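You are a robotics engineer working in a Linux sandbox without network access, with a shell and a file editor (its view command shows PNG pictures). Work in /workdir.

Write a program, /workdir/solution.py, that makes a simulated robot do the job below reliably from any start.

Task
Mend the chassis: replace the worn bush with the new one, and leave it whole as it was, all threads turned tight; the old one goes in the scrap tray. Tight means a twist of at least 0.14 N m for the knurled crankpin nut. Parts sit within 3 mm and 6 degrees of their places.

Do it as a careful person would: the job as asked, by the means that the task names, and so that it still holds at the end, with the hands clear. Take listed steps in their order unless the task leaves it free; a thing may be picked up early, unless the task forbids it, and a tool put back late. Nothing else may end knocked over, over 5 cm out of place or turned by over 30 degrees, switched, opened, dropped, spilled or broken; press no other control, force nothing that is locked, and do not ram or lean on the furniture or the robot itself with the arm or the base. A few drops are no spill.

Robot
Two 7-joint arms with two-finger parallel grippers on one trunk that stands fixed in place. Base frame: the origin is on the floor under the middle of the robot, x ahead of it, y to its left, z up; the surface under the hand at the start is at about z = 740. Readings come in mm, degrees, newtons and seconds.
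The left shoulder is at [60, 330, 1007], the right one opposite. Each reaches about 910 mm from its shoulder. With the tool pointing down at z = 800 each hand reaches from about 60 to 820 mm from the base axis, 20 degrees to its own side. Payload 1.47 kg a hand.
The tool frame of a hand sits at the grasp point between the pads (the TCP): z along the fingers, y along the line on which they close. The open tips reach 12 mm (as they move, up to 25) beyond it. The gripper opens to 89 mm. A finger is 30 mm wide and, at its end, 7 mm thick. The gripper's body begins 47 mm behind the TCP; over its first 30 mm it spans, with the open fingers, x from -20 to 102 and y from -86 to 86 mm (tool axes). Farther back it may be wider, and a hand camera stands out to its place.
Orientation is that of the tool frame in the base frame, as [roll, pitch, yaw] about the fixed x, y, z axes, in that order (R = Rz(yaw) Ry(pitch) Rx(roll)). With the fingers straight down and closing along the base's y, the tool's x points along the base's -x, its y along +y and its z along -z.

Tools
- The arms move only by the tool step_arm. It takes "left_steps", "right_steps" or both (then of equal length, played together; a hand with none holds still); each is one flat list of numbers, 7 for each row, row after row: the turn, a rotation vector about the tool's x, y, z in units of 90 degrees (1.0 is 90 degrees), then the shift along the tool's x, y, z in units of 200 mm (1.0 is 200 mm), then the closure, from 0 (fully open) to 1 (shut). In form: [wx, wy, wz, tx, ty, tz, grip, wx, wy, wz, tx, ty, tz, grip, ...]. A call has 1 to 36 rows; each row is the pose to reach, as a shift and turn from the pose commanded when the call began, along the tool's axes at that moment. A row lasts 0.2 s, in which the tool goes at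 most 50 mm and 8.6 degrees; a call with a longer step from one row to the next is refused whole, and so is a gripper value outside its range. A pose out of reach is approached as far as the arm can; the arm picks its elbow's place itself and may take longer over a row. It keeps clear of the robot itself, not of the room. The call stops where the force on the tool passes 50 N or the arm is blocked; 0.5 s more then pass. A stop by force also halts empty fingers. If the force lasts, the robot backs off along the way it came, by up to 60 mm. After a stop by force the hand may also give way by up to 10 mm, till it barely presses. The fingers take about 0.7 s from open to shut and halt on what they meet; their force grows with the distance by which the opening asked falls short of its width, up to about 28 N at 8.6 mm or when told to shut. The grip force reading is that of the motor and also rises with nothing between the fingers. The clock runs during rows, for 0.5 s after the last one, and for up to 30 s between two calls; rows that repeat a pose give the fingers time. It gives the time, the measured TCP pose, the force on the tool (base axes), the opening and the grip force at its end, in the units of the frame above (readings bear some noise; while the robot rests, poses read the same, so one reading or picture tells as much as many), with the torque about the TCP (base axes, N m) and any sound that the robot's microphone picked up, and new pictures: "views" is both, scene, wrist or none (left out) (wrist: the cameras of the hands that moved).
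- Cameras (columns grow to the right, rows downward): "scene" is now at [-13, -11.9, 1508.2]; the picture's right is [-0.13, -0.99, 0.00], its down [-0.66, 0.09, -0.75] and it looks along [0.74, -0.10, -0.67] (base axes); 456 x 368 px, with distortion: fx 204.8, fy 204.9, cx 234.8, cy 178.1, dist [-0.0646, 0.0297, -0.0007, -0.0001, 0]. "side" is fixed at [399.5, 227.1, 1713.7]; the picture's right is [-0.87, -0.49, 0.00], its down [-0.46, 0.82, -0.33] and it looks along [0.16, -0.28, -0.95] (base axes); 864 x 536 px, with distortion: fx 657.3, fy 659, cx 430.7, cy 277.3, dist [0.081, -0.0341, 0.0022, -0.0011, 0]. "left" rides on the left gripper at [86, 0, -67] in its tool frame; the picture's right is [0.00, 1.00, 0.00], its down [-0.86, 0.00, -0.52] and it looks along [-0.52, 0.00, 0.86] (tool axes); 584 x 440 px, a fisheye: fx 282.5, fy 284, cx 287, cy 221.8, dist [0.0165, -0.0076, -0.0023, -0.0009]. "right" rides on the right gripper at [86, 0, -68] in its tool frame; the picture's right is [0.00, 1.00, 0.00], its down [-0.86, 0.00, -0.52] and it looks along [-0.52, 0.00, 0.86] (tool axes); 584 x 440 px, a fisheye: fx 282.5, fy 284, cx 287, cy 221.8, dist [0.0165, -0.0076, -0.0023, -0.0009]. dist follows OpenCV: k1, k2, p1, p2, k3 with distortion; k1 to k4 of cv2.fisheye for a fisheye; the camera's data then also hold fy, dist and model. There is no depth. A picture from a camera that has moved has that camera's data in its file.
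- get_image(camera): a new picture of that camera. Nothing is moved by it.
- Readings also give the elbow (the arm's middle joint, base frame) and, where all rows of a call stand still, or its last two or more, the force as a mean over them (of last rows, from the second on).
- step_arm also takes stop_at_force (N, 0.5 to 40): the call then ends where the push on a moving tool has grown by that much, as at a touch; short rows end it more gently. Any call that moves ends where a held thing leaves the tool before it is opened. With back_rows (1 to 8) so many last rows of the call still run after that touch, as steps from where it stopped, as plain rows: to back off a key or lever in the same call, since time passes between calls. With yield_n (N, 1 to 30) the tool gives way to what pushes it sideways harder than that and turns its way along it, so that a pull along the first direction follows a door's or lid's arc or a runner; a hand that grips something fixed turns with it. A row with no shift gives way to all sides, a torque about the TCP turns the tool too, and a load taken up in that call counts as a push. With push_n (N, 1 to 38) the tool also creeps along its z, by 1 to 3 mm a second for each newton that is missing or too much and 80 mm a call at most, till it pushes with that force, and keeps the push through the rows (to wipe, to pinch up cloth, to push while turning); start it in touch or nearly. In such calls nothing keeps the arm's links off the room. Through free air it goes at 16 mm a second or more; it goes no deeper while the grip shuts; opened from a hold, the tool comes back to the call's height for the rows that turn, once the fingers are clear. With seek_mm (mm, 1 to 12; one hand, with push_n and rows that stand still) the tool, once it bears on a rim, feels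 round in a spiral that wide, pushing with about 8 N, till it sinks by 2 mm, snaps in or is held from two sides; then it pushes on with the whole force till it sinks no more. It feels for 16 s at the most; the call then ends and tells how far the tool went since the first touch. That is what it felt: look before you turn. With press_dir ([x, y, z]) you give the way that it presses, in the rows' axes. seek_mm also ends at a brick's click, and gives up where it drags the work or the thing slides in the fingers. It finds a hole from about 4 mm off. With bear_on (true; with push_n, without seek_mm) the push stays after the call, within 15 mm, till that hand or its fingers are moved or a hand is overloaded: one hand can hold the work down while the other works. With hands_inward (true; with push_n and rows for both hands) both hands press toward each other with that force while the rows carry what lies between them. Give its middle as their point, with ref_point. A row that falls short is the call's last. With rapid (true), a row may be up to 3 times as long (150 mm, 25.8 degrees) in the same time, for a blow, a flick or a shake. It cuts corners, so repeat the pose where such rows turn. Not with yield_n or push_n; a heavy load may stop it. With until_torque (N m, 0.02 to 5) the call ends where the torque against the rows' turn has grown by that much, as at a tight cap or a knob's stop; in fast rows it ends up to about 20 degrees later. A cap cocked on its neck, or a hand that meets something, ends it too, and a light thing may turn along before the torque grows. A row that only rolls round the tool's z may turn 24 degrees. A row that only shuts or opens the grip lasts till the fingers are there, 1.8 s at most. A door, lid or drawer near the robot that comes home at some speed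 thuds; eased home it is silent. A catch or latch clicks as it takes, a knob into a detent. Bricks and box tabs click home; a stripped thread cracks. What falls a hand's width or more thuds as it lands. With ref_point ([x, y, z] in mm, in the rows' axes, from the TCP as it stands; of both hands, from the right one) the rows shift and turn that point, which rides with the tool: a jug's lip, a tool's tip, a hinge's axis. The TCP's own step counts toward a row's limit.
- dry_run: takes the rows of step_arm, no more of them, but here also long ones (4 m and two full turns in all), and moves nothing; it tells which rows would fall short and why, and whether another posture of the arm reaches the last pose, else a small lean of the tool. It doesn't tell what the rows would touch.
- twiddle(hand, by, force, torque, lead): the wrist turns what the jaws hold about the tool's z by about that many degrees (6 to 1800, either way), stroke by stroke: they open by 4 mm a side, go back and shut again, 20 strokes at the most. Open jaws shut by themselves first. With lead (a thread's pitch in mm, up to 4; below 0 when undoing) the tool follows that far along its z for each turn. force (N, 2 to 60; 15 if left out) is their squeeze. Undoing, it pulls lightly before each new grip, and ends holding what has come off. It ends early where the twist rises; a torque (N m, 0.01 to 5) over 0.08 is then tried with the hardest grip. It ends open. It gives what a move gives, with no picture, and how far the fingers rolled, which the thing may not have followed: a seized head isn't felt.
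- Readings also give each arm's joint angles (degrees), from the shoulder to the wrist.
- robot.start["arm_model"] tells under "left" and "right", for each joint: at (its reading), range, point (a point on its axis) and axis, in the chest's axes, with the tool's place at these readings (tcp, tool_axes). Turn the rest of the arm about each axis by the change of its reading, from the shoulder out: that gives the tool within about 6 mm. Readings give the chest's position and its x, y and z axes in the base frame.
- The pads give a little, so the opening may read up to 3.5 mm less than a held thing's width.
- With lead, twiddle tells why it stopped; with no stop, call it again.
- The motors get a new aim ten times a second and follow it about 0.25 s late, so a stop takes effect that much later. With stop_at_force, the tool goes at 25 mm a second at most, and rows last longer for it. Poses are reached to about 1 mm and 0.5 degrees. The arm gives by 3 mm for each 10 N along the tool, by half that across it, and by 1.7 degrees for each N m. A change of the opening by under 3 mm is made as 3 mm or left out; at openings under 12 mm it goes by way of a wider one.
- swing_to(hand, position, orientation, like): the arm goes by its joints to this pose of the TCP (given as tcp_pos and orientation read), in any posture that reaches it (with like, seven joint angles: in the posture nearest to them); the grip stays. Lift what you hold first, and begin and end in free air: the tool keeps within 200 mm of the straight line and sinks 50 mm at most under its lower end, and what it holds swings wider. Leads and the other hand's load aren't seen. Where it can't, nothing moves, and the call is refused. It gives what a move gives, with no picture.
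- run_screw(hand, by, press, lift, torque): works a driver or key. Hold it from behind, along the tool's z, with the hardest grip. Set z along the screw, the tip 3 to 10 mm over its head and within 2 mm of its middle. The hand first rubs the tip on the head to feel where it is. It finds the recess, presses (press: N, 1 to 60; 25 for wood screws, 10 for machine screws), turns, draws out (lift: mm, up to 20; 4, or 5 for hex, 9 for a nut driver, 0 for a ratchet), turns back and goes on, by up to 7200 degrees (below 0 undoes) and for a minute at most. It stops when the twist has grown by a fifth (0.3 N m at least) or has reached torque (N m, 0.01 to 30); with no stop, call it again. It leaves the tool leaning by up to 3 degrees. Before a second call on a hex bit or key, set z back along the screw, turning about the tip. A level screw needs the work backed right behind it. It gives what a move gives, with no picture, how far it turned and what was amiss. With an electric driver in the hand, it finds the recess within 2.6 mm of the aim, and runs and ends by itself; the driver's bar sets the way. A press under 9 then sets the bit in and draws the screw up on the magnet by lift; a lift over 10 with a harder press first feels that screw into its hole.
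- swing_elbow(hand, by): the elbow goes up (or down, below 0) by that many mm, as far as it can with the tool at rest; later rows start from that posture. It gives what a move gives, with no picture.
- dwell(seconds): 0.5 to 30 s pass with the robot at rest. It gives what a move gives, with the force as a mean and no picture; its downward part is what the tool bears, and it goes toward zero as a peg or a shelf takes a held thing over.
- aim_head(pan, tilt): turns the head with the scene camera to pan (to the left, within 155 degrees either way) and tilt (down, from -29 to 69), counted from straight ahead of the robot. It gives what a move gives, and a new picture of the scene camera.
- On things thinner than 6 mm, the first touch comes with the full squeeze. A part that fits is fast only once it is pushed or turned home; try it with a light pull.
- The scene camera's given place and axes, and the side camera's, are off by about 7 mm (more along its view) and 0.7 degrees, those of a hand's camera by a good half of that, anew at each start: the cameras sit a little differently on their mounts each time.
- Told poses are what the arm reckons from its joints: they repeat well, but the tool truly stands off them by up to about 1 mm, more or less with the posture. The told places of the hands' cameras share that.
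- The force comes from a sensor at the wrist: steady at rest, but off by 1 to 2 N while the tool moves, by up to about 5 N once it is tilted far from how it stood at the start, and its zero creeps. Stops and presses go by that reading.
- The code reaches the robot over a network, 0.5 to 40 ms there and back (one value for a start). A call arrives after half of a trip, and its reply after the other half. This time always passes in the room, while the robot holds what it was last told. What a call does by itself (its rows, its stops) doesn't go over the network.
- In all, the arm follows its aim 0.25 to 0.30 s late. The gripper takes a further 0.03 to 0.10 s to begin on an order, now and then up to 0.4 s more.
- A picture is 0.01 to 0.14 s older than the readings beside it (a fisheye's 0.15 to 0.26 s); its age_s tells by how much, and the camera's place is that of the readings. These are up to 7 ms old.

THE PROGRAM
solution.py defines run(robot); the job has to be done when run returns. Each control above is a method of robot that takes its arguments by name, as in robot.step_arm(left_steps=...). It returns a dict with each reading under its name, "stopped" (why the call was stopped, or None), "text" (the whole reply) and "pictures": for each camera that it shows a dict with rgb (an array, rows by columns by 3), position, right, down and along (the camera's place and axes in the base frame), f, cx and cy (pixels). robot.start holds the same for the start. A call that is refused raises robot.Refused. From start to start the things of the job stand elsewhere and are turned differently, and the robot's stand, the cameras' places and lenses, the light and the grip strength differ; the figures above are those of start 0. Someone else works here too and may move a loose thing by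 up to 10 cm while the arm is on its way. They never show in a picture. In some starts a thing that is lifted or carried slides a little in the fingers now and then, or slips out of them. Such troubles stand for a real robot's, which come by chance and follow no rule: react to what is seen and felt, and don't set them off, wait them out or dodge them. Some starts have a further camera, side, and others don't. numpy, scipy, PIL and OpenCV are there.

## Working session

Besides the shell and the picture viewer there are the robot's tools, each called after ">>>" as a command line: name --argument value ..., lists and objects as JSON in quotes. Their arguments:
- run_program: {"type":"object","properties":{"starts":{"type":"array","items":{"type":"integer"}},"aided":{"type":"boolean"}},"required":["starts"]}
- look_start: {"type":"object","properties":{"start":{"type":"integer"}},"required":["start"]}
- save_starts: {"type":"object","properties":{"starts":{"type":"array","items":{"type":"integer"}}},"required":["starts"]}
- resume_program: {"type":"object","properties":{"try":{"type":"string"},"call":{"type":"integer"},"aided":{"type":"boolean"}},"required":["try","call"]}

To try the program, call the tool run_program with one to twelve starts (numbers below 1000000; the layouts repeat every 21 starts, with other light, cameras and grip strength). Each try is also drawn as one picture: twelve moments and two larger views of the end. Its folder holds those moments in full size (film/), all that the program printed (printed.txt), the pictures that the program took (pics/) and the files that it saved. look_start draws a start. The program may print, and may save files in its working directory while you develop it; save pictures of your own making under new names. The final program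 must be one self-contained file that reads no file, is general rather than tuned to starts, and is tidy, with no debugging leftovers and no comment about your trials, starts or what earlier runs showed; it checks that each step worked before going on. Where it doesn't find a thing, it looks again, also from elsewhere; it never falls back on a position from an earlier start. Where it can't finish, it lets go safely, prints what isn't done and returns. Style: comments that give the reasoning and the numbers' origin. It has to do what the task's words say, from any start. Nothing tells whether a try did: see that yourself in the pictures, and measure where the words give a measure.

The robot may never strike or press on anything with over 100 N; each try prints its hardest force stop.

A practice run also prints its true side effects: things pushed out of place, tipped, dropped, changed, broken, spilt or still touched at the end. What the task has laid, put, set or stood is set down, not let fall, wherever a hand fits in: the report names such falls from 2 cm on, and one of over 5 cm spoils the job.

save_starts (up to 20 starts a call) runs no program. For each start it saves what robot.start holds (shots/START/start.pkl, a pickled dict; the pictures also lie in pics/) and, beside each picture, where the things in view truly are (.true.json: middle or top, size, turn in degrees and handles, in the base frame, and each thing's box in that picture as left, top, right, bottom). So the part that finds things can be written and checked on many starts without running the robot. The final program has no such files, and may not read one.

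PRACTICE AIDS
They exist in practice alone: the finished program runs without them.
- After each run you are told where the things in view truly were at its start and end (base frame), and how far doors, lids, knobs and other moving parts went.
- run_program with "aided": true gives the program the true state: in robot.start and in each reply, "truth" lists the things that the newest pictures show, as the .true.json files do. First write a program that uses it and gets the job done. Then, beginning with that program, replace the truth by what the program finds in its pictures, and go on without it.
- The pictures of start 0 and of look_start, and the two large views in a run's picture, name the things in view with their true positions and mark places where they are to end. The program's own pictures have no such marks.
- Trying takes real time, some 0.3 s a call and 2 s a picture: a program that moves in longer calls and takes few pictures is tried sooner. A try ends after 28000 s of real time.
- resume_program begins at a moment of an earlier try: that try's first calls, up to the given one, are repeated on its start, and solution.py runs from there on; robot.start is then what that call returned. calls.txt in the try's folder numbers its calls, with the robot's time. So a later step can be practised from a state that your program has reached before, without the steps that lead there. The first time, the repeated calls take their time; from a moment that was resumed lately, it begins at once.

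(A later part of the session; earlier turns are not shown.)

```bash
cd /workdir && cat src/e_job.py
```

```text
# ---------------------------------------------------------------- the job

class Job:
    """The steps of the job.  Each one can be begun again after a Trouble."""

    # Places (x, y to the hand's own side, z) from which a hand overlooks the table.
    LOOKOUTS = [(560, 130, 1020), (420, 300, 1000), (580, 290, 1000), (400, 0, 1000)]

    def __init__(self, robot):
        self.arms = [Arm(robot, "left"), Arm(robot, "right")]
        self.chassis = Thing("chassis", "green", CHASSIS)
        self.tray = Thing("scrap tray", "red", TRAY)
        self.nuts = [Part(side + " nut", "steel", SHOULDER, NUT, NUT_ON_RIM) for side in ("left", "right")]
        self.rod = Part("rod", "steel", ROD_SEAT, ROD)
        self.new = Part("new bush", "brass", SEAT, BUSH, BUSH_OVER)
        self.worn = Part("worn bush", "dark", SEAT, BUSH, BUSH_OVER)
        self.sound = Part("sound bush", "brass", SEAT, BUSH)
        self.parts = [self.rod, self.new, self.worn, self.sound, *self.nuts]
        # Hubs and crankpins, and whatever else the fingers come upon.
        self.hubs, self.obstacles = [], []

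    def others(self, thing):
        return [other for other in (self.chassis, self.tray, *self.parts, *self.obstacles)
                if other is not thing and other.xy is not None]

    def nearest_arm(self, xy):
        return max(self.arms, key=lambda arm: arm.spare_reach(xy))

    def in_tray(self, thing):
        return thing is not self.tray and self.tray.gap(at(thing.xy, TABLE)) < -10.0

    def travel(self, arm, xy, yaw=None, z=CARRY):
        """Take the hand over everything to xy, with the other arm out of its way."""
        for other in self.arms:
            if other is not arm:
                other.retire()
        # The upper arm's roll is zero with the elbow straight up.
        if abs(arm.read("joint angles")[2]) > 65.0 and not arm.load:
            arm.retire()
        arm.rise()
        place = arm.toward(np.array(xy, float), z)
        arm.go(place, arm.yaw_at(place) if yaw is None else yaw)

    # ------------------------------------------------------------ finding

    def lookouts(self, first):
        for x, y, z in self.LOOKOUTS:
            for arm in sorted(self.arms, key=lambda arm: arm is not first):
                self.travel(arm, (x, y * arm.side), z=z)
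                arm.open()
                yield arm.look()

    def ground(self, view, thing, points, level):
        """The points of this level at which the thing's colour can only be its own."""
        steel = thing.colour == "steel"
        if level == WHEEL_TOP:
            # The tyres around the green are steel, too.
            reach = np.min([length(points[..., :2] - hub) for hub in self.hubs], axis=0)
            free = reach < GREEN_RADIUS + (0.0 if steel else 25.0)
        else:
            # The bench ends 460 mm before the hubs and 600 to the side.  From 70 mm
            # behind them stands the leaflet, whose paper has the hue of steel.
            x, y = np.moveaxis(points[..., :2] - self.chassis.xy, -1, 0)
            free = (x > -440.0) & (x < (70.0 if steel else 180.0)) & (np.abs(y) < 560.0)
            free &= ~self.chassis.hides(view, points)
        for other in self.others(thing):
            if other.z > TRAY_FLOOR or other.colour == thing.colour:
                free &= ~other.hides(view, points)
        return free

    def spot(self, view, thing, anywhere=False, level=TABLE):
        """Look for a loose thing by colour and plan; True if its place was renewed."""
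        # Near its last place means as far as someone may have moved it.
        centre, half = (self.chassis.xy, 560.0) if anywhere else (thing.xy, thing.radius + 125.0)
        points = grid(centre, half, 2.5, level + thing.height * 0.6)
        share, xy, turn = thing.match(
            points, view.tint(thing.colour, points) * self.ground(view, thing, points, level))
        if share < 0.5:
            return False
        thing.xy, thing.z = xy, level
        if not thing.round:
            thing.turn = turn
        if self.tray.xy is not None and self.in_tray(thing):
            thing.z = TRAY_FLOOR
        return True

    def hunt(self, thing):
        """Look for the thing all over the bench; True once it is found."""
        return any(self.spot(view, thing, anywhere=True)
                   for view in self.lookouts(self.nearest_arm(thing.xy)))

    def look_at(self, xy, wind=35.0):
        arm = self.nearest_arm(xy)
        self.travel(arm, xy, arm.yaw_at(xy, wind))
        arm.open(60.0)
        return arm.look()

    def survey(self):
        """Find the chassis, the new bush and the tray to within a centimetre."""
        for arm in self.arms:
            arm.retire()
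        self.chassis.xy = self.new.xy = self.tray.xy = None
        for view in self.lookouts(self.arms[0]):
            if self.chassis.xy is None and not self.find_chassis(view):
                continue
            if all([thing.xy is not None or self.spot(view, thing, anywhere=True)
                    for thing in (self.new, self.tray)]):
                return
        raise Trouble("the chassis, the new bush and the tray are not all to be seen")

    def find_chassis(self, view):
        wheels = Thing("wheels", "green", WHEELS)
        wheels.turn = 90.0      # so that the turn found points to the robot's left
        points = grid((600.0, 0.0), (260.0, 520.0), 4.0, WHEEL_TOP)
        share, xy, turn = wheels.match(points, view.tint("green", points))
        rims = np.vstack([ring(GREEN_RADIUS, 0.0, x=x, spacing=5.0) for x in (-100.0, 100.0)])
        middle, turn, score = fit_level(view, rims, at(xy, WHEEL_TOP), turn, (12, 12, 0, 5), "green")
        # One wheel alone has a share of 0.36, and both in full view twice that.
        if share > 0.45 and score > 0.2:
            self.chassis.xy, self.chassis.turn = middle[:2], turn
        return self.chassis.xy is not None

    def calibrate(self):
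        """Measure each crankpin with the hand that will work on it."""
        chassis, found = self.chassis, []
        wheels = [(chassis.xy - WHEELBASE / 2 * unit(inward), inward)
                  for inward in (chassis.turn + 180.0, chassis.turn)]
        for nut, (hub, inward) in zip(self.nuts, wheels):
            nut.arm = self.nearest_arm(hub)
            found.append(self.circle(nut.arm, hub, inward))
        for arm in self.arms:
            if all(nut.arm is not arm for nut in self.nuts):
                self.circle(arm, *max(wheels, key=lambda wheel: arm.spare_reach(wheel[0])))
        self.hubs, pins = np.swapaxes(found, 0, 1)
        if abs(length(pins[0] - pins[1]) - WHEELBASE) > 3.0:
            raise Trouble("the crankpins as measured are not a rod's length apart")
        chassis.xy, chassis.turn = self.hubs.mean(axis=0), heading(pins[0] - pins[1])
        self.rod.home, self.rod.home_turn = pins.mean(axis=0), chassis.turn
        self.rod.arm = self.nearest_arm(self.rod.home)
        self.rod.settle()
        for nut, hub, pin in zip(self.nuts, self.hubs, pins):
            nut.home = pin
            nut.settle()
            self.obstacles += [Thing("hub", "steel", HUB, hub), Thing("crankpin", "steel", CRANKPIN, pin)]

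    def circle(self, arm, hub, inward):
        """Fit the camera's mount to views from all sides; returns (hub, crankpin).

        A wrong mount shifts the wheel to opposite sides in opposite views, and
        differently at different heights, which tells the two apart.
        """
        # On the near side of the hub the camera swings clear of what stands behind.
        centre = hub - [THROW, 0.0]
        self.travel(arm, centre + 80.0 * unit(inward), z=950.0)
        arm.open()
        views = [arm.look()]
        self.travel(arm, centre, z=865.0)
        views.append(arm.look())
        for _ in range(3):
            arm.roll(90.0 * arm.side)
            views.append(arm.look())
        arm.go(arm.toward(centre - [50.0, 0.0], 920.0))
        views.append(arm.look())
        arm.roll(-270.0 * arm.side)
        arm.mount, hub, pin = adjust(views, arm.mount, hub, inward)
        return hub, pin

    def tell_bushes_apart(self):
        """With the rod off: the worn bush is the dark one, the other is still brass."""
        flange = ring(17.0, 4.0)[:, :3]
        brass = [self.look_at(nut.home).tint("brass", flange + at(nut.home, SEAT)).mean()
                 for nut in self.nuts]
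        if abs(brass[0] - brass[1]) < 0.25:
            raise Trouble("the two bushes look alike")
        duller, brighter = (self.nuts[index] for index in np.argsort(brass))
        for bush, nut in ((self.worn, duller), (self.new, duller), (self.sound, brighter)):
            bush.home, bush.arm = nut.home, nut.arm
        self.worn.settle()
        self.sound.settle()

    # ------------------------------------------------------------ handling

    def clearance(self, part, xy, yaw, z=None):
        """The least gap between other things and the gripper, on the part at xy (and z)."""
        points = gripper_points(part.lie.width + 14.0) @ turned(yaw).T
        points += at(xy, (z or part.z) + part.lie.grasp)
        gaps = {other: other.gap(points) for other in self.others(part)}
        if self.tray.gap(at(xy, TABLE)) < 0.0:
            # The tray is hollow: from within, the gap is that to its walls.
            gaps[self.tray] = np.where(gaps[self.tray] < FAR, -gaps[self.tray] - 3.0, FAR)
        # The leaflet stands as little as 70 mm behind the hubs.
        return min(np.min(list(gaps.values())), self.chassis.xy[0] + 70.0 - points[:, 0].max())

    def grasp_yaw(self, arm, part, xy, z):
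        """The yaw with room for the gripper that has the camera most toward the robot."""
        if part.round and part.lie is not NUT_ON_RIM:
            yaws = [arm.yaw_at(xy, wind) for wind in range(35, 306, 10)]
        else:
            yaws = arm.yaws_along(xy, part.turn)
        if part.on_pin:
            return yaws[0]
        return max(yaws, key=lambda yaw: min(self.clearance(part, xy, yaw, z), 12.0))

    def take(self, arm, part):
        """Close the fingers on the part, where it is seen to lie now."""
        yaw = self.grasp_yaw(arm, part, part.xy, part.z)
        self.travel(arm, part.xy, yaw)
        arm.open(part.lie.width + 14.0)
        if not part.on_pin:
            if not self.spot(arm.look(), part):
                self.hunt(part)
                raise Trouble(f"the {part.name} was no longer in its place")
            if arm.spare_reach(part.xy) < -10.0:
                raise Trouble(f"the {part.name} has left the {arm.name} hand's reach")
            yaw = self.grasp_yaw(arm, part, part.xy, part.z)
            if length(part.xy - arm.tcp[:2]) > 8.0 or abs(yaw - arm.yaw) > 10.0:
                arm.go(at(part.xy, CARRY), yaw)
            part.unsure = part.missed = True
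            # At this height the tips still clear the tray's rim.
            if arm.feel_to(part.z + part.lie.grasp + 35.0, step=5.0):
                raise Trouble(f"the fingers met something beside the {part.name}")
        # A hand knows its own crankpin better than one picture could tell it.
        if not (part.on_pin and part.round and arm is part.arm):
            turn = part.turn
            if part.measure(arm.look()) < 0.2:
                raise Trouble(f"the {part.name} does not show under the fingers")
            yaw += part.turn - turn
        arm.go(at(part.xy, arm.tcp[2]), yaw)
        z = part.z + part.lie.grasp
        if arm.feel_to(z, step=4.0) and arm.tcp[2] > z + 1.5:
            raise Trouble(f"the fingers met something over the {part.name}")
        arm.shut_on(part)
        part.unsure = part.missed = False

    def lift(self, arm, part):
        self.take(arm, part)
        arm.hold(part)
        if part.on_pin:
            # 10 N is well over the rod's weight, and well under what the pads hold.
            if arm.feel_to(STUD_TOP + arm.grasp + 6.0, force=10.0, step=3.0):
                arm.feel_to(part.seat + arm.grasp)
                raise Trouble(f"the {part.name} sticks on its pin")
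            part.on_pin = False
        else:
            self.draw_out(arm, part)
        arm.rise()

    def draw_out(self, arm, part):
        """Move the gripped part away from a wheel, if its edge may lie under it."""
        ways = [unit(angle) for angle in range(0, 360, 15)]
        gaps = [self.chassis.gap(at(part.xy + 12.0 * way, TABLE + 40.0)) for way in ways]
        if part.round and part.z < WHEEL_TOP - 10.0 and max(gaps) < part.radius + 16.0:
            arm.go(arm.tcp + [0.0, 0.0, 3.0])
            arm.go(arm.tcp + at(15.0 * ways[np.argmax(gaps)], 0.0))

    def set_down(self, arm, part, floor):
        """Lower the part until it bears, and only then let go."""
        z = floor + arm.grasp
        if not arm.feel_to(z + 20.0, step=5.0):
            arm.feel_to(floor + 15.0, step=3.0)
        # It may have slid down by up to 9 mm and still be held.  If it bears higher
        # in a second place as well, it hangs askew, and is looked at once it lies.
        if arm.tcp[2] > z + 9.0 and not part.unsure:
            part.unsure = True
            self.obstacles.append(Thing("obstacle", None, [(0, 0, 0, 20, 30)], part.xy))
            raise Trouble(f"the {part.name} came to bear too high")
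        on_edge = part.unsure and arm.opening < 14.5
        arm.open(arm.opening + 14.0)
        part.z = floor
        if on_edge:
            # It was held by its faces.  A nudge above its middle lays it flat.
            arm.go(arm.tcp + [0.0, 0.0, 18.0])
            arm.go(arm.tcp + 22.0 * arm.axes[:, 1])
        arm.rise()

    def free_place(self, part, near, arms, room):
        """A place on the table, near a given one, with that much room around the part."""
        places = grid((430.0, 50.0), (120.0, 340.0), 20.0, TABLE).reshape(-1, 3)
        places = places[np.min([arm.spare_reach(places[:, :2]) for arm in arms], axis=0) > 30.0]
        spine = np.linspace(-1, 1, 9)[:, None] * at(unit(part.turn), 0.0) * part.boxes[0, 1]
        gaps = np.min([other.gap(places[:, None] + spine).min(axis=1)
                       for other in self.others(part)], axis=0)
        return places[np.argmax(4.0 * np.minimum(gaps, room) - length(places[:, :2] - near))][:2]

    def put_aside(self, arm, part, near, also_for=(), wind=None, room=90.0):
        """Set the held part down where the table is seen to be free.

        90 mm around it leave room for the upright gripper at any yaw.
        """
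        for _ in range(3):
            place = self.free_place(part, near, (arm, *also_for), room)
            if wind:
                yaw = arm.yaw_at(place, wind)
            else:
                yaw = self.grasp_yaw(arm, part, place, TABLE) if part.round else arm.yaw
            self.travel(arm, place, yaw)
            view = arm.look()
            for thing in (self.tray, *self.parts):
                if thing.xy is not None and thing.z == TABLE and view.shows(at(thing.xy, TABLE)):
                    self.spot(view, thing)
            if length(self.free_place(part, near, (arm, *also_for), room) - place) < 45.0:
                break
        self.set_down(arm, part, TABLE)

    def park(self, arm, part):
        # A nut goes to its own side, so that the two are not mixed up.
        self.put_aside(arm, part, part.home + 0.6 * (part.home - self.rod.home) * (part in self.nuts))

    def fetch(self, part, goal, arms):
        """Lift the part with one of these arms that also reaches the goal."""
        arm = max(arms, key=lambda arm: min(arm.spare_reach(goal), arm.spare_reach(part.xy)))
        if min(arm.spare_reach(goal), arm.spare_reach(part.xy)) < -10.0:
            # No hand reaches both, so the part changes hands in the table's middle.
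            arm, helper = max(arms, key=lambda arm: arm.spare_reach(goal)), self.nearest_arm(part.xy)
            self.lift(helper, part)
            self.put_aside(helper, part, (part.home[0], 0.0), [arm])
        self.lift(arm, part)
        return arm

    def put_on_pin(self, part, floor):
        """Carry the part to its home and slide it down to floor, where it is still held."""
        arm = self.fetch(part, part.home, [part.arm])
        if part.lie.flips:
            self.flip(arm, part)
        # The rod goes back the same way round.
        yaw = arm.yaw_at(part.home) if part.round else min(
            arm.yaws_along(part.home, part.home_turn),
            key=lambda yaw: abs(wrap(yaw + arm.skew - part.home_turn)))
        self.travel(arm, part.home, yaw)
        offset = arm.gauge()
        arm.go(at(part.home - offset, STUD_TOP + arm.grasp + 9.0), yaw)
        for _ in range(3):
            arm.feel_to(floor + arm.grasp - 12.0, force=6.0)
            # A part that has slid once more stops the hand early, too.
            if part.z > floor + 2.5:
                arm.gauge()
            if part.z < floor + 2.5:
                return
            arm.still(8, push_n=8.0, seek_mm=4.0)
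        part.unsure = True
        raise Trouble(f"the {part.name} does not slide on to its pin")

    def leave_seated(self, part):
        """Let go of the part, and see that it is down on its seat."""
        arm = part.arm
        arm.open(part.lie.width + 12.0)
        part.settle()
        for yaw in (None if part.round else arm.yaw, arm.yaw_at(part.home, 125.0)):
            self.travel(arm, part.home, yaw)
            arm.open(60.0)
            # A part has half a millimetre of play; its height then shows to 2 mm.
            origin, _, score = part.fit(arm.look(), (0.4, 0.4, 9, 0), rise=6.0)
            if score > 0.15 and origin[2] < part.seat + 3.0:
                return
        part.settle(max(origin[2], part.seat))
        raise Trouble(f"the {part.name} is not seen on its seat")

    # ------------------------------------------------------------ after a fall

    def find_again(self):
        """See where and how each part lies that has fallen, or was not as expected."""
        for part in self.parts:
            if not part.unsure:
                continue
            last, missed, part.missed = part.xy, part.missed, False
            part.lose()
            if not self.spot(self.look_at(last), part):
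                # The arm runs on for up to 60 mm after a slip.
                if length(last - part.home) < 70.0 and self.felt_on_pin(part):
                    continue
                part.xy = last
                # On a wheel its height is unsure; two opposite views make up for that.
                places = [part.xy for wind in (35.0, 215.0)
                          if self.spot(self.look_at(last, wind), part, level=WHEEL_TOP)]
                if places:
                    part.xy = np.mean(places, axis=0)
                    self.rescue(part)
                if not self.hunt(part):
                    raise Trouble(f"the {part.name} is nowhere to be seen")
            # Outlines score 0.26 and more on a part that lies level.
            level = part.tell_lie([self.look_at(part.xy, wind) for wind in (35.0, 125.0)]) > 0.22
            scrapped = part is self.worn and self.in_tray(part)
            if not scrapped and (not level or missed and length(part.xy - last) < 8.0):
                self.rescue(part)
            part.unsure = False

    def felt_on_pin(self, part):
        """Whether the fingers find that the part has fallen straight on to its pin."""
        for z in [THREAD_TOP] if part in self.nuts else [part.seat, SHOULDER]:
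            part.settle(z)
            try:
                self.take(part.arm, part)
            except Trouble:
                part.lose()
            self.let_go()
            if part.on_pin:
                break
        return part.on_pin

    def rescue(self, part):
        """Take up a part that lies askew or hemmed in, so that it can be laid in the open."""
        arm, place = self.nearest_arm(part.xy), part.xy
        part.lay(part.lie._replace(width=2 * part.boxes[:, 3].max(), grasp=27.0))
        # Any hold will do here: the wrist may near its stops, and the pads stand 8 mm aside.
        yaws = ([arm.yaw_at(place, wind) for wind in range(15, 346, 10)] if part.round
                else arm.yaws_along(place, part.turn))
        grips = [(place + aside * unit(yaw), yaw) for aside in (0.0, -8.0, 8.0) for yaw in yaws]
        self.travel(arm, *max(grips, key=lambda grip: min(self.clearance(part, *grip), 6.0)))
        arm.open(part.lie.width + 18.0)
        if arm.feel_to(part.z + 27.0, step=3.0):
            # The tips reach farther as they shut.
            arm.go(arm.tcp + [0.0, 0.0, tip_reach(0.0) - tip_reach(arm.opening) + 2.0])
        arm.shut()
        self.draw_out(arm, part)
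        if arm.opening < 3.0 or arm.feel_to(arm.tcp[2] + 30.0, force=10.0, step=3.0):
            self.obstacles.append(Thing("look-alike", part.colour, [(0, 0, 0, 6, part.z + 8 - TABLE)], place))
            raise Trouble(f"the fingers did not find the {part.name} where it seemed to be")
        # It may yet swivel to its thinnest side, and hang lower than the fingertips.
        part.lay(part.lie._replace(width=9.0))
        part.z = arm.tcp[2] - 32.0
        arm.hold(part)
        raise Trouble(f"the {part.name} lay badly")

    def flip(self, arm, part):
        """Right the held part: take it with the hand leaning one way, set it down leaning the other.

        By the arm's model, leaning across the arm (wind 80) from the posture of
        its rest keeps the wrist 170 mm over the table, and off its joints' stops.
        """
        self.put_aside(arm, part, (420.0, 100.0 * arm.side), wind=80.0, room=150.0)
        place, yaw, width = part.xy, arm.yaw, part.lie.width
        arm.retire()
        self.travel(arm, place, yaw)
        part.unsure = True
        for tilts, heights in part.lie.flips:
            # The part is held at the point that keeps the fingers' lowest corner
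            # (15 mm aside from their middle) 1.2 mm over the table at both tilts.
            down = np.array([unit(90.0 - tilt) for tilt in tilts])
            x, z = np.linalg.solve(down, np.abs(down) @ [15.0, tip_reach(width)] + 1.2 - heights)
            point = np.array([x, 0.0, z])
            arm.go(at(place, TABLE + heights[0] + 12.0), yaw, tilts[0], point)
            arm.feel_to(arm.tcp[2] - 12.0)
            arm.shut_on(part)
            arm.hold(part)
            for tilt in tilts:
                arm.go(at(place, TABLE + 35.0), yaw, tilt, point)
            arm.feel_to(arm.tcp[2] - 40.0 + heights[1])
            arm.open(width + 10.0)
            arm.go(at(place, TABLE + heights[1] + 12.0), yaw, tilts[1], point)
        part.lose()
        raise Trouble(f"the {part.name} had to be turned over")

    # ------------------------------------------------------------ threads

    def stroke(self, nut, way, **options):
        """Turn the nut through the wrist's whole range: way 1 undoes, -1 tightens.

        Returns why it stopped short, if it did.
        """
        def height(turn):
            return float(np.clip(nut.z + PITCH * turn / 360.0, SHOULDER, THREAD_TOP))

        arm = nut.arm
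        begin, end = arm.roll_range()[::way]
        arm.regrip(begin - arm.yaw, NUT.width + 10.0)
        if abs(arm.opening - NUT.width) > 2.0:
            raise Trouble(f"the {nut.name} is not between the fingers")
        begin = arm.yaw
        stopped = arm.roll(end - begin, height(end - begin) - nut.z, **options)
        nut.z = height(arm.yaw - begin)
        return stopped

    def comes_off(self, nut):
        """Pull lightly; True if the nut leaves its stud, and is then held."""
        arm, z = nut.arm, nut.arm.tcp[2]
        if arm.feel_to(STUD_TOP + NUT.grasp + 3.0, force=6.0, step=1.5):
            arm.open(NUT.width + 10.0)
            arm.go(at(nut.home, z))
            return False
        nut.on_pin, nut.z = False, nut.z + arm.tcp[2] - z
        arm.hold(nut)
        return True

    def remove_nut(self, nut):
        if not nut.on_pin:
            return
        self.take(nut.arm, nut)
        # The thread's six turns take seven strokes.
        for _ in range(14):
            self.stroke(nut, 1)
            if nut.z == THREAD_TOP and self.comes_off(nut):
                return self.park(nut.arm, nut)
        raise Trouble(f"the {nut.name} does not come off")

    def fit_nut(self, nut):
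        arm = nut.arm
        if nut.on_pin:
            self.travel(arm, nut.home)
        else:
            self.put_on_pin(nut, THREAD_TOP)
            # Both faces look alike, but upside down a nut slides over the thread.
            if nut.z < (SHOULDER + THREAD_TOP) / 2:
                nut.lay(NUT_OVER)
                self.flip(arm, nut)
        arm.open(NUT.width + 12.0)
        nut.settle(nut.z if nut.on_pin else THREAD_TOP)
        # With the fingers open the hand takes up its place on the stud's axis.
        arm.go(at(nut.home, nut.z + NUT.grasp - 1.0))
        for _ in range(10):
            if self.stroke(nut, -1, until_torque=0.1) and self.tighten(nut):
                return self.leave_seated(nut)
        if self.comes_off(nut):
            nut.lay(NUT_OVER)
            self.flip(arm, nut)
        raise Trouble(f"the {nut.name} does not get tight")

    def tighten(self, nut):
        """Turn on in small steps; True once the wrist bears enough twist."""
        arm = nut.arm
        arm.open(NUT.width + 10.0)
        arm.roll(np.mean(arm.roll_range()) + 50.0 - arm.yaw, hold=1)
        idle = arm.read("moment")[2]
        arm.shut_on(nut)
        twists = []
        # The twist grows by about 0.006 N m a degree once the nut bears.
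        for _ in range(20):
            arm.roll(-4.0, hold=2)
            twists.append(arm.read("moment")[2] - idle)
            if np.mean(twists[-2:]) >= TIGHT and len(twists) > 1:
                return True
        # Weak pads slip before that, at a twist which is then enough or not.
        return np.mean(twists[-5:]) >= TIGHT_ENOUGH

    # ------------------------------------------------------------ steps

    def remove_rod(self):
        if self.rod.on_pin:
            self.lift(self.rod.arm, self.rod)
            self.park(self.rod.arm, self.rod)

    def scrap_worn_bush(self):
        tray, worn = self.tray, self.worn
        if not self.in_tray(worn):
            self.put_in_tray(self.fetch(worn, tray.xy, self.arms), worn)
        view = self.look_at(tray.xy)
        seen = all(self.spot(view, thing) or self.hunt(thing) for thing in (tray, worn))
        if not (seen and self.in_tray(worn)):
            raise Trouble("the worn bush is not seen in the tray")

    def put_in_tray(self, arm, part):
        tray = self.tray
        for _ in range(3):
            self.travel(arm, tray.xy, self.grasp_yaw(arm, part, tray.xy, TRAY_FLOOR))
            if not self.spot(arm.look(), tray):
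                break
            if length(tray.xy - arm.tcp[:2]) < 12.0:
                return self.set_down(arm, part, TRAY_FLOOR)
        self.park(arm, part)
        self.hunt(tray)
        raise Trouble("the tray was no longer in its place")

    def fit(self, part):
        self.put_on_pin(part, part.seat)
        self.leave_seated(part)

    def steps(self):
        yield "finding the things", self.survey
        yield "measuring the chassis", self.calibrate
        for nut in self.nuts:
            yield f"taking off the {nut.name}", lambda nut=nut: self.remove_nut(nut)
        yield "taking off the rod", self.remove_rod
        yield "picking out the worn bush", self.tell_bushes_apart
        yield "putting the worn bush in the tray", self.scrap_worn_bush
        yield "fitting the new bush", lambda: self.fit(self.new)
        yield "fitting the rod", lambda: self.fit(self.rod)
        for nut in self.nuts:
            yield f"tightening the {nut.name}", lambda nut=nut: self.fit_nut(nut)

    def let_go(self):
        """Put down what is held, or open where it is borne, and rise."""
        for arm in self.arms:
            if arm.load and not arm.load.on_pin:
                self.park(arm, arm.load)
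            elif arm.tcp[2] < CARRY - 5.0 or arm.closure == 1.0:
                arm.open(max(arm.opening + 4.0, 38.0))
                arm.rise()


def attempt(*actions):
    """Run the actions in turn, afresh after each Trouble; False if that is given up."""
    for _ in range(10):
        try:
            for action in actions:
                action()
            return True
        except Trouble as trouble:
            print(f"Trouble: {trouble}.")
    return False


def run(robot):
    job = Job(robot)
    steps = list(job.steps())
    while steps and attempt(job.let_go, job.find_again, steps[0][1]):
        steps.pop(0)
    attempt(job.let_go, *(arm.retire for arm in job.arms))
    print("Not done: " + ", ".join(name for name, _ in steps) + "." if steps else "The chassis is mended.")
```

>>> run_program --starts '[42,43,44,45,46,47,48,49,56,57,58,59]' --aided false

```text
start 42: the program ran to its end; ended at 595 s after 299 calls; force stops 0; side effects: none; picture: runs/025_start42/film.png
truly, at the start (base frame, mm): new bush middle [732.0, 236.0, 747.0], turned -63.0 degrees; crankpin bush middle [659.0, -120.0, 808.0], turned -90.0 degrees; short coupling rod middle [659.0, -20.0, 810.0], turned -90.0 degrees; knurled crankpin nut middle [659.0, 80.0, 822.0], turned -90.0 degrees; knurled crankpin nut middle [659.0, -120.0, 822.0], turned -90.0 degrees; worn bush middle [659.0, 80.0, 808.0], turned -90.0 degrees; tray top [521.0, -252.0, 744.0], turned -109.0 degrees; scrap tray middle [521.0, -252.0, 754.0], turned -109.0 degrees
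truly, at the end (base frame, mm): new bush middle [659.0, 80.0, 808.0], turned -77.0 degrees; crankpin bush middle [659.0, -120.0, 808.0], turned -90.0 degrees; short coupling rod middle [659.0, -19.0, 810.0], turned -90.0 degrees; knurled crankpin nut middle [659.0, 80.0, 822.0], turned 25.0 degrees; knurled crankpin nut middle [659.0, -120.0, 822.0], turned -32.0 degrees; worn bush middle [522.0, -254.0, 751.0], turned -127.0 degrees; tray top [521.0, -252.0, 744.0], turned -109.0 degrees; scrap tray middle [521.0, -252.0, 754.0], turned -109.0 degrees; fire bar middle [445.0, -637.0, 764.0], turned 0.0 degrees; fire bar middle [445.0, -670.0, 764.0], turned 0.0 degrees; fire bar middle [445.0, -703.0, 764.0], turned 0.0 degrees
[299] The chassis is mended.
calls 299 real 809

start 43: the program ran to its end; ended at 607 s after 297 calls; force stops 0; side effects: none; picture: runs/025_start43/film.png
truly, at the start (base frame, mm): new bush middle [550.0, 226.0, 747.0], turned -43.0 degrees; crankpin bush middle [659.0, -70.0, 808.0], turned -90.0 degrees; short coupling rod middle [659.0, 30.0, 810.0], turned -90.0 degrees; knurled crankpin nut middle [659.0, 130.0, 822.0], turned -90.0 degrees; knurled crankpin nut middle [659.0, -70.0, 822.0], turned -90.0 degrees; worn bush middle [659.0, 130.0, 808.0], turned -90.0 degrees; tray top [512.0, -162.0, 744.0], turned -113.0 degrees; scrap tray middle [512.0, -162.0, 754.0], turned -113.0 degrees
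truly, at the end (base frame, mm): new bush middle [659.0, 130.0, 808.0], turned -49.0 degrees; crankpin bush middle [659.0, -69.0, 808.0], turned -90.0 degrees; short coupling rod middle [660.0, 31.0, 810.0], turned -90.0 degrees; knurled crankpin nut middle [659.0, 130.0, 822.0], turned 24.0 degrees; knurled crankpin nut middle [659.0, -70.0, 822.0], turned -31.0 degrees; worn bush middle [516.0, -170.0, 751.0], turned -115.0 degrees; tray top [512.0, -162.0, 744.0], turned -113.0 degrees; scrap tray middle [512.0, -162.0, 754.0], turned -113.0 degrees; fire bar middle [445.0, -587.0, 764.0], turned 0.0 degrees; fire bar middle [445.0, -620.0, 764.0], turned 0.0 degrees; fire bar middle [445.0, -653.0, 764.0], turned 0.0 degrees; fire bar middle [445.0, -686.0, 764.0], turned 0.0 degrees
[132] Trouble: the worn bush slipped from the fingers.
[297] The chassis is mended.
calls 297 real 843

start 44: the program ran to its end; ended at 610 s after 303 calls; force stops 0; side effects: none; picture: runs/025_start44/film.png
truly, at the start (base frame, mm): new bush middle [699.0, 380.0, 747.0], turned -86.0 degrees; crankpin bush middle [609.0, 30.0, 808.0], turned -90.0 degrees; short coupling rod middle [609.0, 130.0, 810.0], turned -90.0 degrees; knurled crankpin nut middle [609.0, 230.0, 822.0], turned -90.0 degrees; knurled crankpin nut middle [609.0, 30.0, 822.0], turned -90.0 degrees; worn bush middle [609.0, 230.0, 808.0], turned -90.0 degrees; tray top [625.0, -203.0, 744.0], turned -89.0 degrees; scrap tray middle [625.0, -203.0, 754.0], turned -89.0 degrees
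truly, at the end (base frame, mm): new bush middle [609.0, 230.0, 808.0], turned -102.0 degrees; crankpin bush middle [609.0, 30.0, 808.0], turned -90.0 degrees; short coupling rod middle [610.0, 130.0, 810.0], turned -90.0 degrees; knurled crankpin nut middle [609.0, 230.0, 822.0], turned 19.0 degrees; knurled crankpin nut middle [609.0, 30.0, 822.0], turned 18.0 degrees; worn bush middle [628.0, -202.0, 751.0], turned -141.0 degrees; tray top [625.0, -203.0, 744.0], turned -89.0 degrees; scrap tray middle [625.0, -203.0, 754.0], turned -89.0 degrees; fire bar middle [395.0, -487.0, 764.0], turned 0.0 degrees; fire bar middle [395.0, -520.0, 764.0], turned 0.0 degrees; fire bar middle [395.0, -553.0, 764.0], turned 0.0 degrees; fire bar middle [395.0, -586.0, 764.0], turned 0.0 degrees; fire bar middle [395.0, -619.0, 764.0], turned 0.0 degrees
[303] The chassis is mended.
calls 303 real 864

start 45: the program ran to its end; ended at 581 s after 273 calls; force stops 0; side effects: none; picture: runs/025_start45/film.png
truly, at the start (base frame, mm): new bush middle [484.0, 102.0, 747.0], turned 62.0 degrees; crankpin bush middle [659.0, -170.0, 808.0], turned -90.0 degrees; short coupling rod middle [659.0, -70.0, 810.0], turned -90.0 degrees; knurled crankpin nut middle [659.0, 30.0, 822.0], turned -90.0 degrees; knurled crankpin nut middle [659.0, -170.0, 822.0], turned -90.0 degrees; worn bush middle [659.0, 30.0, 808.0], turned -90.0 degrees; tray top [561.0, -23.0, 744.0], turned 87.0 degrees; fire bar middle [445.0, -687.0, 764.0], turned 0.0 degrees; fire bar middle [445.0, -720.0, 764.0], turned 0.0 degrees; fire bar middle [445.0, -753.0, 764.0], turned 0.0 degrees; fire bar middle [445.0, -786.0, 764.0], turned 0.0 degrees; scrap tray middle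 [561.0, -23.0, 754.0], turned 87.0 degrees; fire bar middle [445.0, -819.0, 764.0], turned 0.0 degrees
truly, at the end (base frame, mm): new bush middle [659.0, 31.0, 808.0], turned 65.0 degrees; crankpin bush middle [659.0, -169.0, 808.0], turned -90.0 degrees; short coupling rod middle [660.0, -69.0, 810.0], turned -90.0 degrees; knurled crankpin nut middle [659.0, 30.0, 822.0], turned 28.0 degrees; knurled crankpin nut middle [659.0, -170.0, 822.0], turned -34.0 degrees; worn bush middle [559.0, -23.0, 751.0], turned -101.0 degrees; tray top [561.0, -23.0, 744.0], turned 87.0 degrees; fire bar middle [445.0, -687.0, 764.0], turned 0.0 degrees; scrap tray middle [561.0, -23.0, 754.0], turned 87.0 degrees
[273] The chassis is mended.
calls 273 real 789

start 46: the program ran to its end; ended at 596 s after 289 calls; force stops 0; side effects: none; picture: runs/025_start46/film.png
truly, at the start (base frame, mm): new bush middle [506.0, 105.0, 747.0], turned -176.0 degrees; crankpin bush middle [609.0, -20.0, 808.0], turned -90.0 degrees; short coupling rod middle [609.0, 80.0, 810.0], turned -90.0 degrees; knurled crankpin nut middle [609.0, 180.0, 822.0], turned -90.0 degrees; knurled crankpin nut middle [609.0, -20.0, 822.0], turned -90.0 degrees; worn bush middle [609.0, 180.0, 808.0], turned -90.0 degrees; tray top [495.0, -252.0, 744.0], turned -91.0 degrees; scrap tray middle [495.0, -252.0, 754.0], turned -91.0 degrees
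truly, at the end (base frame, mm): new bush middle [609.0, 180.0, 808.0], turned -165.0 degrees; crankpin bush middle [609.0, -20.0, 808.0], turned -90.0 degrees; short coupling rod middle [609.0, 80.0, 810.0], turned -90.0 degrees; knurled crankpin nut middle [609.0, 180.0, 822.0], turned 12.0 degrees; knurled crankpin nut middle [609.0, -20.0, 822.0], turned -37.0 degrees; worn bush middle [495.0, -255.0, 751.0], turned -139.0 degrees; tray top [495.0, -252.0, 744.0], turned -91.0 degrees; scrap tray middle [495.0, -252.0, 754.0], turned -91.0 degrees; fire bar middle [395.0, -537.0, 764.0], turned 0.0 degrees; fire bar middle [395.0, -570.0, 764.0], turned 0.0 degrees; chassis leaflet middle [860.0, 176.0, 873.0], turned -92.0 degrees; fire bar middle [395.0, -603.0, 764.0], turned 0.0 degrees; fire bar middle [395.0, -636.0, 764.0], turned 0.0 degrees; fire bar middle [395.0, -669.0, 764.0], turned 0.0 degrees
[289] The chassis is mended.
calls 289 real 811

start 47: the program ran to its end; ended at 614 s after 312 calls; force stops 0; side effects: none; picture: runs/025_start47/film.png
truly, at the start (base frame, mm): new bush middle [488.0, 258.0, 747.0], turned 28.0 degrees; crankpin bush middle [609.0, -170.0, 808.0], turned -90.0 degrees; short coupling rod middle [609.0, -70.0, 810.0], turned -90.0 degrees; knurled crankpin nut middle [609.0, 30.0, 822.0], turned -90.0 degrees; knurled crankpin nut middle [609.0, -170.0, 822.0], turned -90.0 degrees; worn bush middle [609.0, 30.0, 808.0], turned -90.0 degrees; tray top [521.0, -371.0, 744.0], turned -65.0 degrees
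truly, at the end (base frame, mm): new bush middle [609.0, 30.0, 808.0], turned 16.0 degrees; crankpin bush middle [609.0, -170.0, 808.0], turned -90.0 degrees; short coupling rod middle [610.0, -69.0, 810.0], turned -90.0 degrees; knurled crankpin nut middle [609.0, 30.0, 822.0], turned 19.0 degrees; knurled crankpin nut middle [609.0, -170.0, 822.0], turned -38.0 degrees; worn bush middle [528.0, -381.0, 751.0], turned -128.0 degrees; tray top [521.0, -371.0, 744.0], turned -65.0 degrees; scrap tray middle [521.0, -371.0, 754.0], turned -65.0 degrees; fire bar middle [395.0, -687.0, 764.0], turned 0.0 degrees
[155] Trouble: the new bush slipped from the fingers.
[312] The chassis is mended.
calls 312 real 845

start 48: the program ran to its end; ended at 633 s after 313 calls; force stops 0; side effects: none; picture: runs/025_start48/film.png
truly, at the start (base frame, mm): new bush middle [661.0, 297.0, 747.0], turned -176.0 degrees; crankpin bush middle [609.0, -70.0, 808.0], turned -90.0 degrees; short coupling rod middle [609.0, 30.0, 810.0], turned -90.0 degrees; knurled crankpin nut middle [609.0, 130.0, 822.0], turned -90.0 degrees; knurled crankpin nut middle [609.0, -70.0, 822.0], turned -90.0 degrees; worn bush middle [609.0, 130.0, 808.0], turned -90.0 degrees; tray top [697.0, -333.0, 744.0], turned -121.0 degrees
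truly, at the end (base frame, mm): new bush middle [609.0, 130.0, 808.0], turned 168.0 degrees; crankpin bush middle [609.0, -70.0, 808.0], turned -90.0 degrees; short coupling rod middle [609.0, 29.0, 810.0], turned -90.0 degrees; knurled crankpin nut middle [609.0, 130.0, 822.0], turned 28.0 degrees; knurled crankpin nut middle [609.0, -70.0, 822.0], turned -25.0 degrees; worn bush middle [700.0, -334.0, 751.0], turned -137.0 degrees; tray top [697.0, -333.0, 744.0], turned -121.0 degrees; scrap tray middle [697.0, -333.0, 754.0], turned -121.0 degrees; fire bar middle [395.0, -587.0, 764.0], turned 0.0 degrees; fire bar middle [395.0, -620.0, 764.0], turned 0.0 degrees; fire bar middle [395.0, -653.0, 764.0], turned 0.0 degrees; fire bar middle [395.0, -686.0, 764.0], turned 0.0 degrees
[145] Trouble: the worn bush does not show under the fingers.
[313] The chassis is mended.
calls 313 real 857

start 49: the program ran to its end; ended at 600 s after 281 calls; force stops 0; side effects: none; picture: runs/025_start49/film.png
truly, at the start (base frame, mm): new bush middle [605.0, 230.0, 747.0], turned -33.0 degrees; crankpin bush middle [609.0, -170.0, 808.0], turned -90.0 degrees; short coupling rod middle [609.0, -70.0, 810.0], turned -90.0 degrees; knurled crankpin nut middle [609.0, 30.0, 822.0], turned -90.0 degrees; knurled crankpin nut middle [609.0, -170.0, 822.0], turned -90.0 degrees; worn bush middle [609.0, 30.0, 808.0], turned -90.0 degrees; tray top [567.0, -349.0, 744.0], turned -93.0 degrees; fire bar middle [395.0, -687.0, 764.0], turned 0.0 degrees; fire bar middle [395.0, -720.0, 764.0], turned 0.0 degrees; fire bar middle [395.0, -753.0, 764.0], turned 0.0 degrees; fire bar middle [395.0, -786.0, 764.0], turned 0.0 degrees; fire bar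 middle [395.0, -819.0, 764.0], turned 0.0 degrees
truly, at the end (base frame, mm): new bush middle [609.0, 30.0, 808.0], turned -51.0 degrees; crankpin bush middle [609.0, -170.0, 808.0], turned -90.0 degrees; short coupling rod middle [610.0, -70.0, 810.0], turned -90.0 degrees; knurled crankpin nut middle [609.0, 30.0, 822.0], turned 16.0 degrees; knurled crankpin nut middle [609.0, -170.0, 822.0], turned -33.0 degrees; worn bush middle [568.0, -350.0, 751.0], turned -126.0 degrees; tray top [567.0, -349.0, 744.0], turned -93.0 degrees; scrap tray middle [567.0, -349.0, 754.0], turned -93.0 degrees; chassis leaflet middle [847.0, -156.0, 873.0], turned -94.0 degrees; fire bar middle [395.0, -687.0, 764.0], turned 0.0 degrees
[281] The chassis is mended.
calls 281 real 843

start 56: the program ran to its end; ended at 628 s after 293 calls; force stops 0; side effects: none; picture: runs/025_start56/film.png
truly, at the start (base frame, mm): new bush middle [637.0, 325.0, 747.0], turned 144.0 degrees; crankpin bush middle [659.0, -20.0, 808.0], turned -90.0 degrees; short coupling rod middle [659.0, 80.0, 810.0], turned -90.0 degrees; knurled crankpin nut middle [659.0, 180.0, 822.0], turned -90.0 degrees; knurled crankpin nut middle [659.0, -20.0, 822.0], turned -90.0 degrees; worn bush middle [659.0, 180.0, 808.0], turned -90.0 degrees; tray top [687.0, -282.0, 744.0], turned -74.0 degrees
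truly, at the end (base frame, mm): new bush middle [659.0, 181.0, 808.0], turned 130.0 degrees; crankpin bush middle [659.0, -19.0, 808.0], turned -91.0 degrees; short coupling rod middle [659.0, 81.0, 810.0], turned -90.0 degrees; knurled crankpin nut middle [659.0, 180.0, 822.0], turned 18.0 degrees; knurled crankpin nut middle [659.0, -20.0, 822.0], turned -37.0 degrees; worn bush middle [689.0, -284.0, 751.0], turned -140.0 degrees; tray top [687.0, -282.0, 744.0], turned -74.0 degrees; scrap tray middle [687.0, -282.0, 754.0], turned -74.0 degrees; fire bar middle [445.0, -537.0, 764.0], turned 0.0 degrees; fire bar middle [445.0, -570.0, 764.0], turned 0.0 degrees; fire bar middle [445.0, -603.0, 764.0], turned 0.0 degrees; fire bar middle [445.0, -636.0, 764.0], turned 0.0 degrees; fire bar middle [445.0, -669.0, 764.0], turned 0.0 degrees; chassis leaflet middle [892.0, 153.0, 873.0], turned -79.0 degrees
[293] The chassis is mended.
calls 293 real 846

start 57: the program ran to its end; ended at 606 s after 289 calls; force stops 0; side effects: none; picture: runs/025_start57/film.png
truly, at the start (base frame, mm): new bush middle [605.0, 310.0, 747.0], turned 113.0 degrees; crankpin bush middle [659.0, -20.0, 808.0], turned -90.0 degrees; short coupling rod middle [659.0, 80.0, 810.0], turned -90.0 degrees; knurled crankpin nut middle [659.0, 180.0, 822.0], turned -90.0 degrees; knurled crankpin nut middle [659.0, -20.0, 822.0], turned -90.0 degrees; worn bush middle [659.0, 180.0, 808.0], turned -90.0 degrees; tray top [709.0, -261.0, 744.0], turned -53.0 degrees
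truly, at the end (base frame, mm): new bush middle [659.0, 180.0, 808.0], turned 101.0 degrees; crankpin bush middle [659.0, -20.0, 808.0], turned -90.0 degrees; short coupling rod middle [659.0, 81.0, 810.0], turned -90.0 degrees; knurled crankpin nut middle [659.0, 180.0, 822.0], turned 15.0 degrees; knurled crankpin nut middle [659.0, -20.0, 822.0], turned -36.0 degrees; worn bush middle [711.0, -260.0, 751.0], turned -139.0 degrees; tray top [709.0, -261.0, 744.0], turned -53.0 degrees; scrap tray middle [709.0, -261.0, 754.0], turned -53.0 degrees; fire bar middle [445.0, -537.0, 764.0], turned 0.0 degrees; fire bar middle [445.0, -570.0, 764.0], turned 0.0 degrees; fire bar middle [445.0, -603.0, 764.0], turned 0.0 degrees; fire bar middle [445.0, -636.0, 764.0], turned 0.0 degrees; fire bar middle [445.0, -669.0, 764.0], turned 0.0 degrees
[289] The chassis is mended.
calls 289 real 830

start 58: the program ran to its end; ended at 620 s after 305 calls; force stops 0; side effects: none; picture: runs/025_start58/film.png
truly, at the start (base frame, mm): new bush middle [430.0, 271.0, 747.0], turned -168.0 degrees; crankpin bush middle [609.0, -70.0, 808.0], turned -90.0 degrees; short coupling rod middle [609.0, 30.0, 810.0], turned -90.0 degrees; knurled crankpin nut middle [609.0, 130.0, 822.0], turned -90.0 degrees; knurled crankpin nut middle [609.0, -70.0, 822.0], turned -90.0 degrees; worn bush middle [609.0, 130.0, 808.0], turned -90.0 degrees; tray top [514.0, -303.0, 744.0], turned -117.0 degrees; scrap tray middle [514.0, -303.0, 754.0], turned -117.0 degrees
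truly, at the end (base frame, mm): new bush middle [609.0, 130.0, 808.0], turned -179.0 degrees; crankpin bush middle [609.0, -70.0, 808.0], turned -90.0 degrees; short coupling rod middle [609.0, 30.0, 810.0], turned -90.0 degrees; knurled crankpin nut middle [609.0, 130.0, 822.0], turned 20.0 degrees; knurled crankpin nut middle [609.0, -70.0, 822.0], turned -27.0 degrees; worn bush middle [516.0, -306.0, 751.0], turned -137.0 degrees; tray top [514.0, -303.0, 744.0], turned -117.0 degrees; scrap tray middle [514.0, -303.0, 754.0], turned -117.0 degrees; fire bar middle [395.0, -587.0, 764.0], turned 0.0 degrees; fire bar middle [395.0, -620.0, 764.0], turned 0.0 degrees; fire bar middle [395.0, -653.0, 764.0], turned 0.0 degrees; fire bar middle [395.0, -686.0, 764.0], turned 0.0 degrees
[305] The chassis is mended.
calls 305 real 859

start 59: the program ran to its end; ended at 639 s after 316 calls; force stops 0; side effects: none; picture: runs/025_start59/film.png
truly, at the start (base frame, mm): new bush middle [664.0, 380.0, 747.0], turned -138.0 degrees; crankpin bush middle [659.0, 30.0, 808.0], turned -90.0 degrees; short coupling rod middle [659.0, 130.0, 810.0], turned -90.0 degrees; knurled crankpin nut middle [659.0, 230.0, 822.0], turned -90.0 degrees; knurled crankpin nut middle [659.0, 30.0, 822.0], turned -90.0 degrees; worn bush middle [659.0, 230.0, 808.0], turned -90.0 degrees; tray top [530.0, -180.0, 744.0], turned -92.0 degrees; scrap tray middle [530.0, -180.0, 754.0], turned -92.0 degrees
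truly, at the end (base frame, mm): new bush middle [659.0, 230.0, 808.0], turned -152.0 degrees; crankpin bush middle [659.0, 30.0, 808.0], turned -90.0 degrees; short coupling rod middle [660.0, 130.0, 810.0], turned -90.0 degrees; knurled crankpin nut middle [659.0, 230.0, 822.0], turned 18.0 degrees; knurled crankpin nut middle [659.0, 30.0, 822.0], turned 29.0 degrees; worn bush middle [535.0, -192.0, 751.0], turned -132.0 degrees; tray top [530.0, -180.0, 744.0], turned -92.0 degrees; fire bar middle [445.0, -487.0, 764.0], turned 0.0 degrees; fire bar middle [445.0, -520.0, 764.0], turned 0.0 degrees; scrap tray middle [530.0, -180.0, 754.0], turned -92.0 degrees; fire bar middle [445.0, -553.0, 764.0], turned 0.0 degrees; fire bar middle [445.0, -586.0, 764.0], turned 0.0 degrees; fire bar middle [445.0, -619.0, 764.0], turned 0.0 degrees; chassis leaflet middle [899.0, 193.0, 873.0], turned -100.0 degrees
[192] Trouble: the rod does not show under the fingers.
[316] The chassis is mended.
calls 316 real 898
```

```bash
cd /workdir && cat debug.py; cat lg.sh; ls runs/025_start48; grep -h "leant\|hardest press" runs/025_*/log.txt runs/025_*/*.txt | sort | uniq -c | head -20; cat lk.py
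```

```text
# ================= development only
import pickle, time as _time
np.set_printoptions(suppress=True, linewidth=200, precision=1)
_log = open('log.txt', 'w'); _n = [0]; _looks = []; _truth = {}; _job = [None]; _t0 = _time.time()
def log(*a):
    print(*a, file=_log, flush=True)
def _fmt(t): return f"{t['name'][:9]}{[int(x) for x in t['centre']]}y{t['yaw']:.0f}t{t['tilt']}".replace(' ', '')
_play = Arm.order
def play(self, control, **options):
    import sys
    f = sys._getframe(2); names = []; views = options.get('views', 'none')
    while f and f.f_code.co_name != 'attempt' and len(names) < 5:
        names.append(f.f_code.co_name); f = f.f_back
    _n[0] += 1
    try:
        return _play(self, control, **options)
    finally:
        r = self.reply
        log(f"{_n[0]} {r['time_s']:.0f}s {self.name[0]} {'<'.join(names[:3])} p={self.tcp} yaw={self.yaw:.0f} j7={self.read('joint angles')[6]:.0f} j3={self.read('joint angles')[2]:.0f} F={self.read('wrist_force')} Mz={self.read('moment')[2]:.2f} w={self.opening} g={self.read('gripper_force')} {(r['stopped'] or '')[:190]}")
        for l in r['text'].split('\n'):
            if not l.startswith(('left_','right_','chest','head pan','time_s','stopped in')) and 'joints allow' not in l and l.strip(): log('    |', l[:300])
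        if views != 'none' and r.get('truth'):
            log('    T', *[_fmt(t) for t in r['truth'] if 'centre' in t and ('bush' in t['name'] or 'nut' in t['name'] or 'rod' in t['name'] or 'tray' in t['name'])])
Arm.order = play
_look = Arm.look
def look(self):
    v = _look(self); v.n = _n[0]
    _looks.append(dict(n=_n[0], arm=self.name, tcp=self.tcp, axes=self.axes, opening=self.opening, mount=self.mount, truth=self.reply.get('truth'), load=self.load and self.load.name, grasp=getattr(self, 'grasp', None)))
    pickle.dump(_looks, open('looks.pkl', 'wb'))
    return v
Arm.look = look
def _trace(cls, name, after):
    old = getattr(cls, name)
    def new(self, *a, **k):
        r = old(self, *a, **k); log('   ', name, after(self, r, *a)); return r
    setattr(cls, name, new)
_trace(Thing, 'match', lambda s, r, *a: f"{s.name} share={r[0]:.2f} {r[1]} {r[2]:.0f}")
_trace(Part, 'fit', lambda s, r, v, spans, *a: f"{s.name} score={r[2]:.2f} {np.round(r[0],2).tolist()} dz={r[0][2]-s.z:.1f} turn={r[1]:.2f} spans={spans}")
_trace(Part, 'tell_lie', lambda s, r, *a: f"{s.name} {s.lie.outline.__name__} {s.xy} {s.turn} score={r:.2f}")
_trace(Job, 'circle', lambda s, r, arm, *a: f"{arm.name} pin={np.round(r[1],2).tolist()} hub={r[0]} mount={np.round(arm.mount,2).tolist()}")
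_trace(Job, 'find_chassis', lambda s, r, *a: f"{r} {s.chassis.xy} {s.chassis.turn:.1f}")
_print = print
def print(*a, **k):
    if 'file' in k: return _print(*a, **k)
    _print(f'[{_n[0]}]', *a); log('!!!', *a)
_run = run
def run(robot):
    _run(robot); _print('calls', _n[0], 'real', round(_time.time() - _t0))
#!/bin/bash
# lg.sh try from to : compact log
awk -v a=$2 -v b=$3 '/^[0-9]+ /{n=$1} n>=a&&n<=b' runs/$1/log.txt | sed -E 's/stopped in row ([0-9]+) \([a-z]+ hand\): /STOP\1 /; s/the force on the tool changed.*/force/; s/ j7=[-0-9]+ j3=[-0-9]+//; s/ g=[0-9.]+//; s/\[ +/[/g; s/ +/ /g' | cut -c1-${4:-200}
calls.txt
film
film.png
log.txt
looks.pkl
pics
printed.txt
solution.py
# helpers to load the looks of a try
from dev import *
def looks(tr):
    L=pickle.load(open(f'runs/{tr}/looks.pkl','rb')); out={}
    fs=sorted([f for f in glob.glob(f"runs/{tr}/pics/*.png") if '/000_' not in f],key=lambda f:int(f.split('/')[-1].split('_')[0]))
    import json
    js=[json.load(open(f[:-4]+'.json')) for f in fs]; k=0
    for l in L:
        eye=l['tcp']+l['axes']@Arm.CAMERA
        ok=lambda j: np.linalg.norm(np.array(j['position'])-eye)<4 and abs(np.dot(j['right'],l['axes'][:,1]))>.999
        i=k
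        while i<len(fs) and not ok(js[i]): i+=1
        if i==len(fs): continue
        l['file']=fs[i]; out[l['n']]=l; k=i+1
    return out
def view(l):
    p=load(l['file']); p['position']=l['tcp']+l['axes']@Arm.CAMERA
    return View(p,l['mount'],(l['tcp'],l['axes'],l['opening']))
def tr(l,name): return [t for t in (l['truth'] or []) if name in t['name'] and 'centre' in t]
def crop(v,p,half=40,sc=5,label=''):
    return overlay(v,[np.array([p],float)],half,sc,label=label)
```

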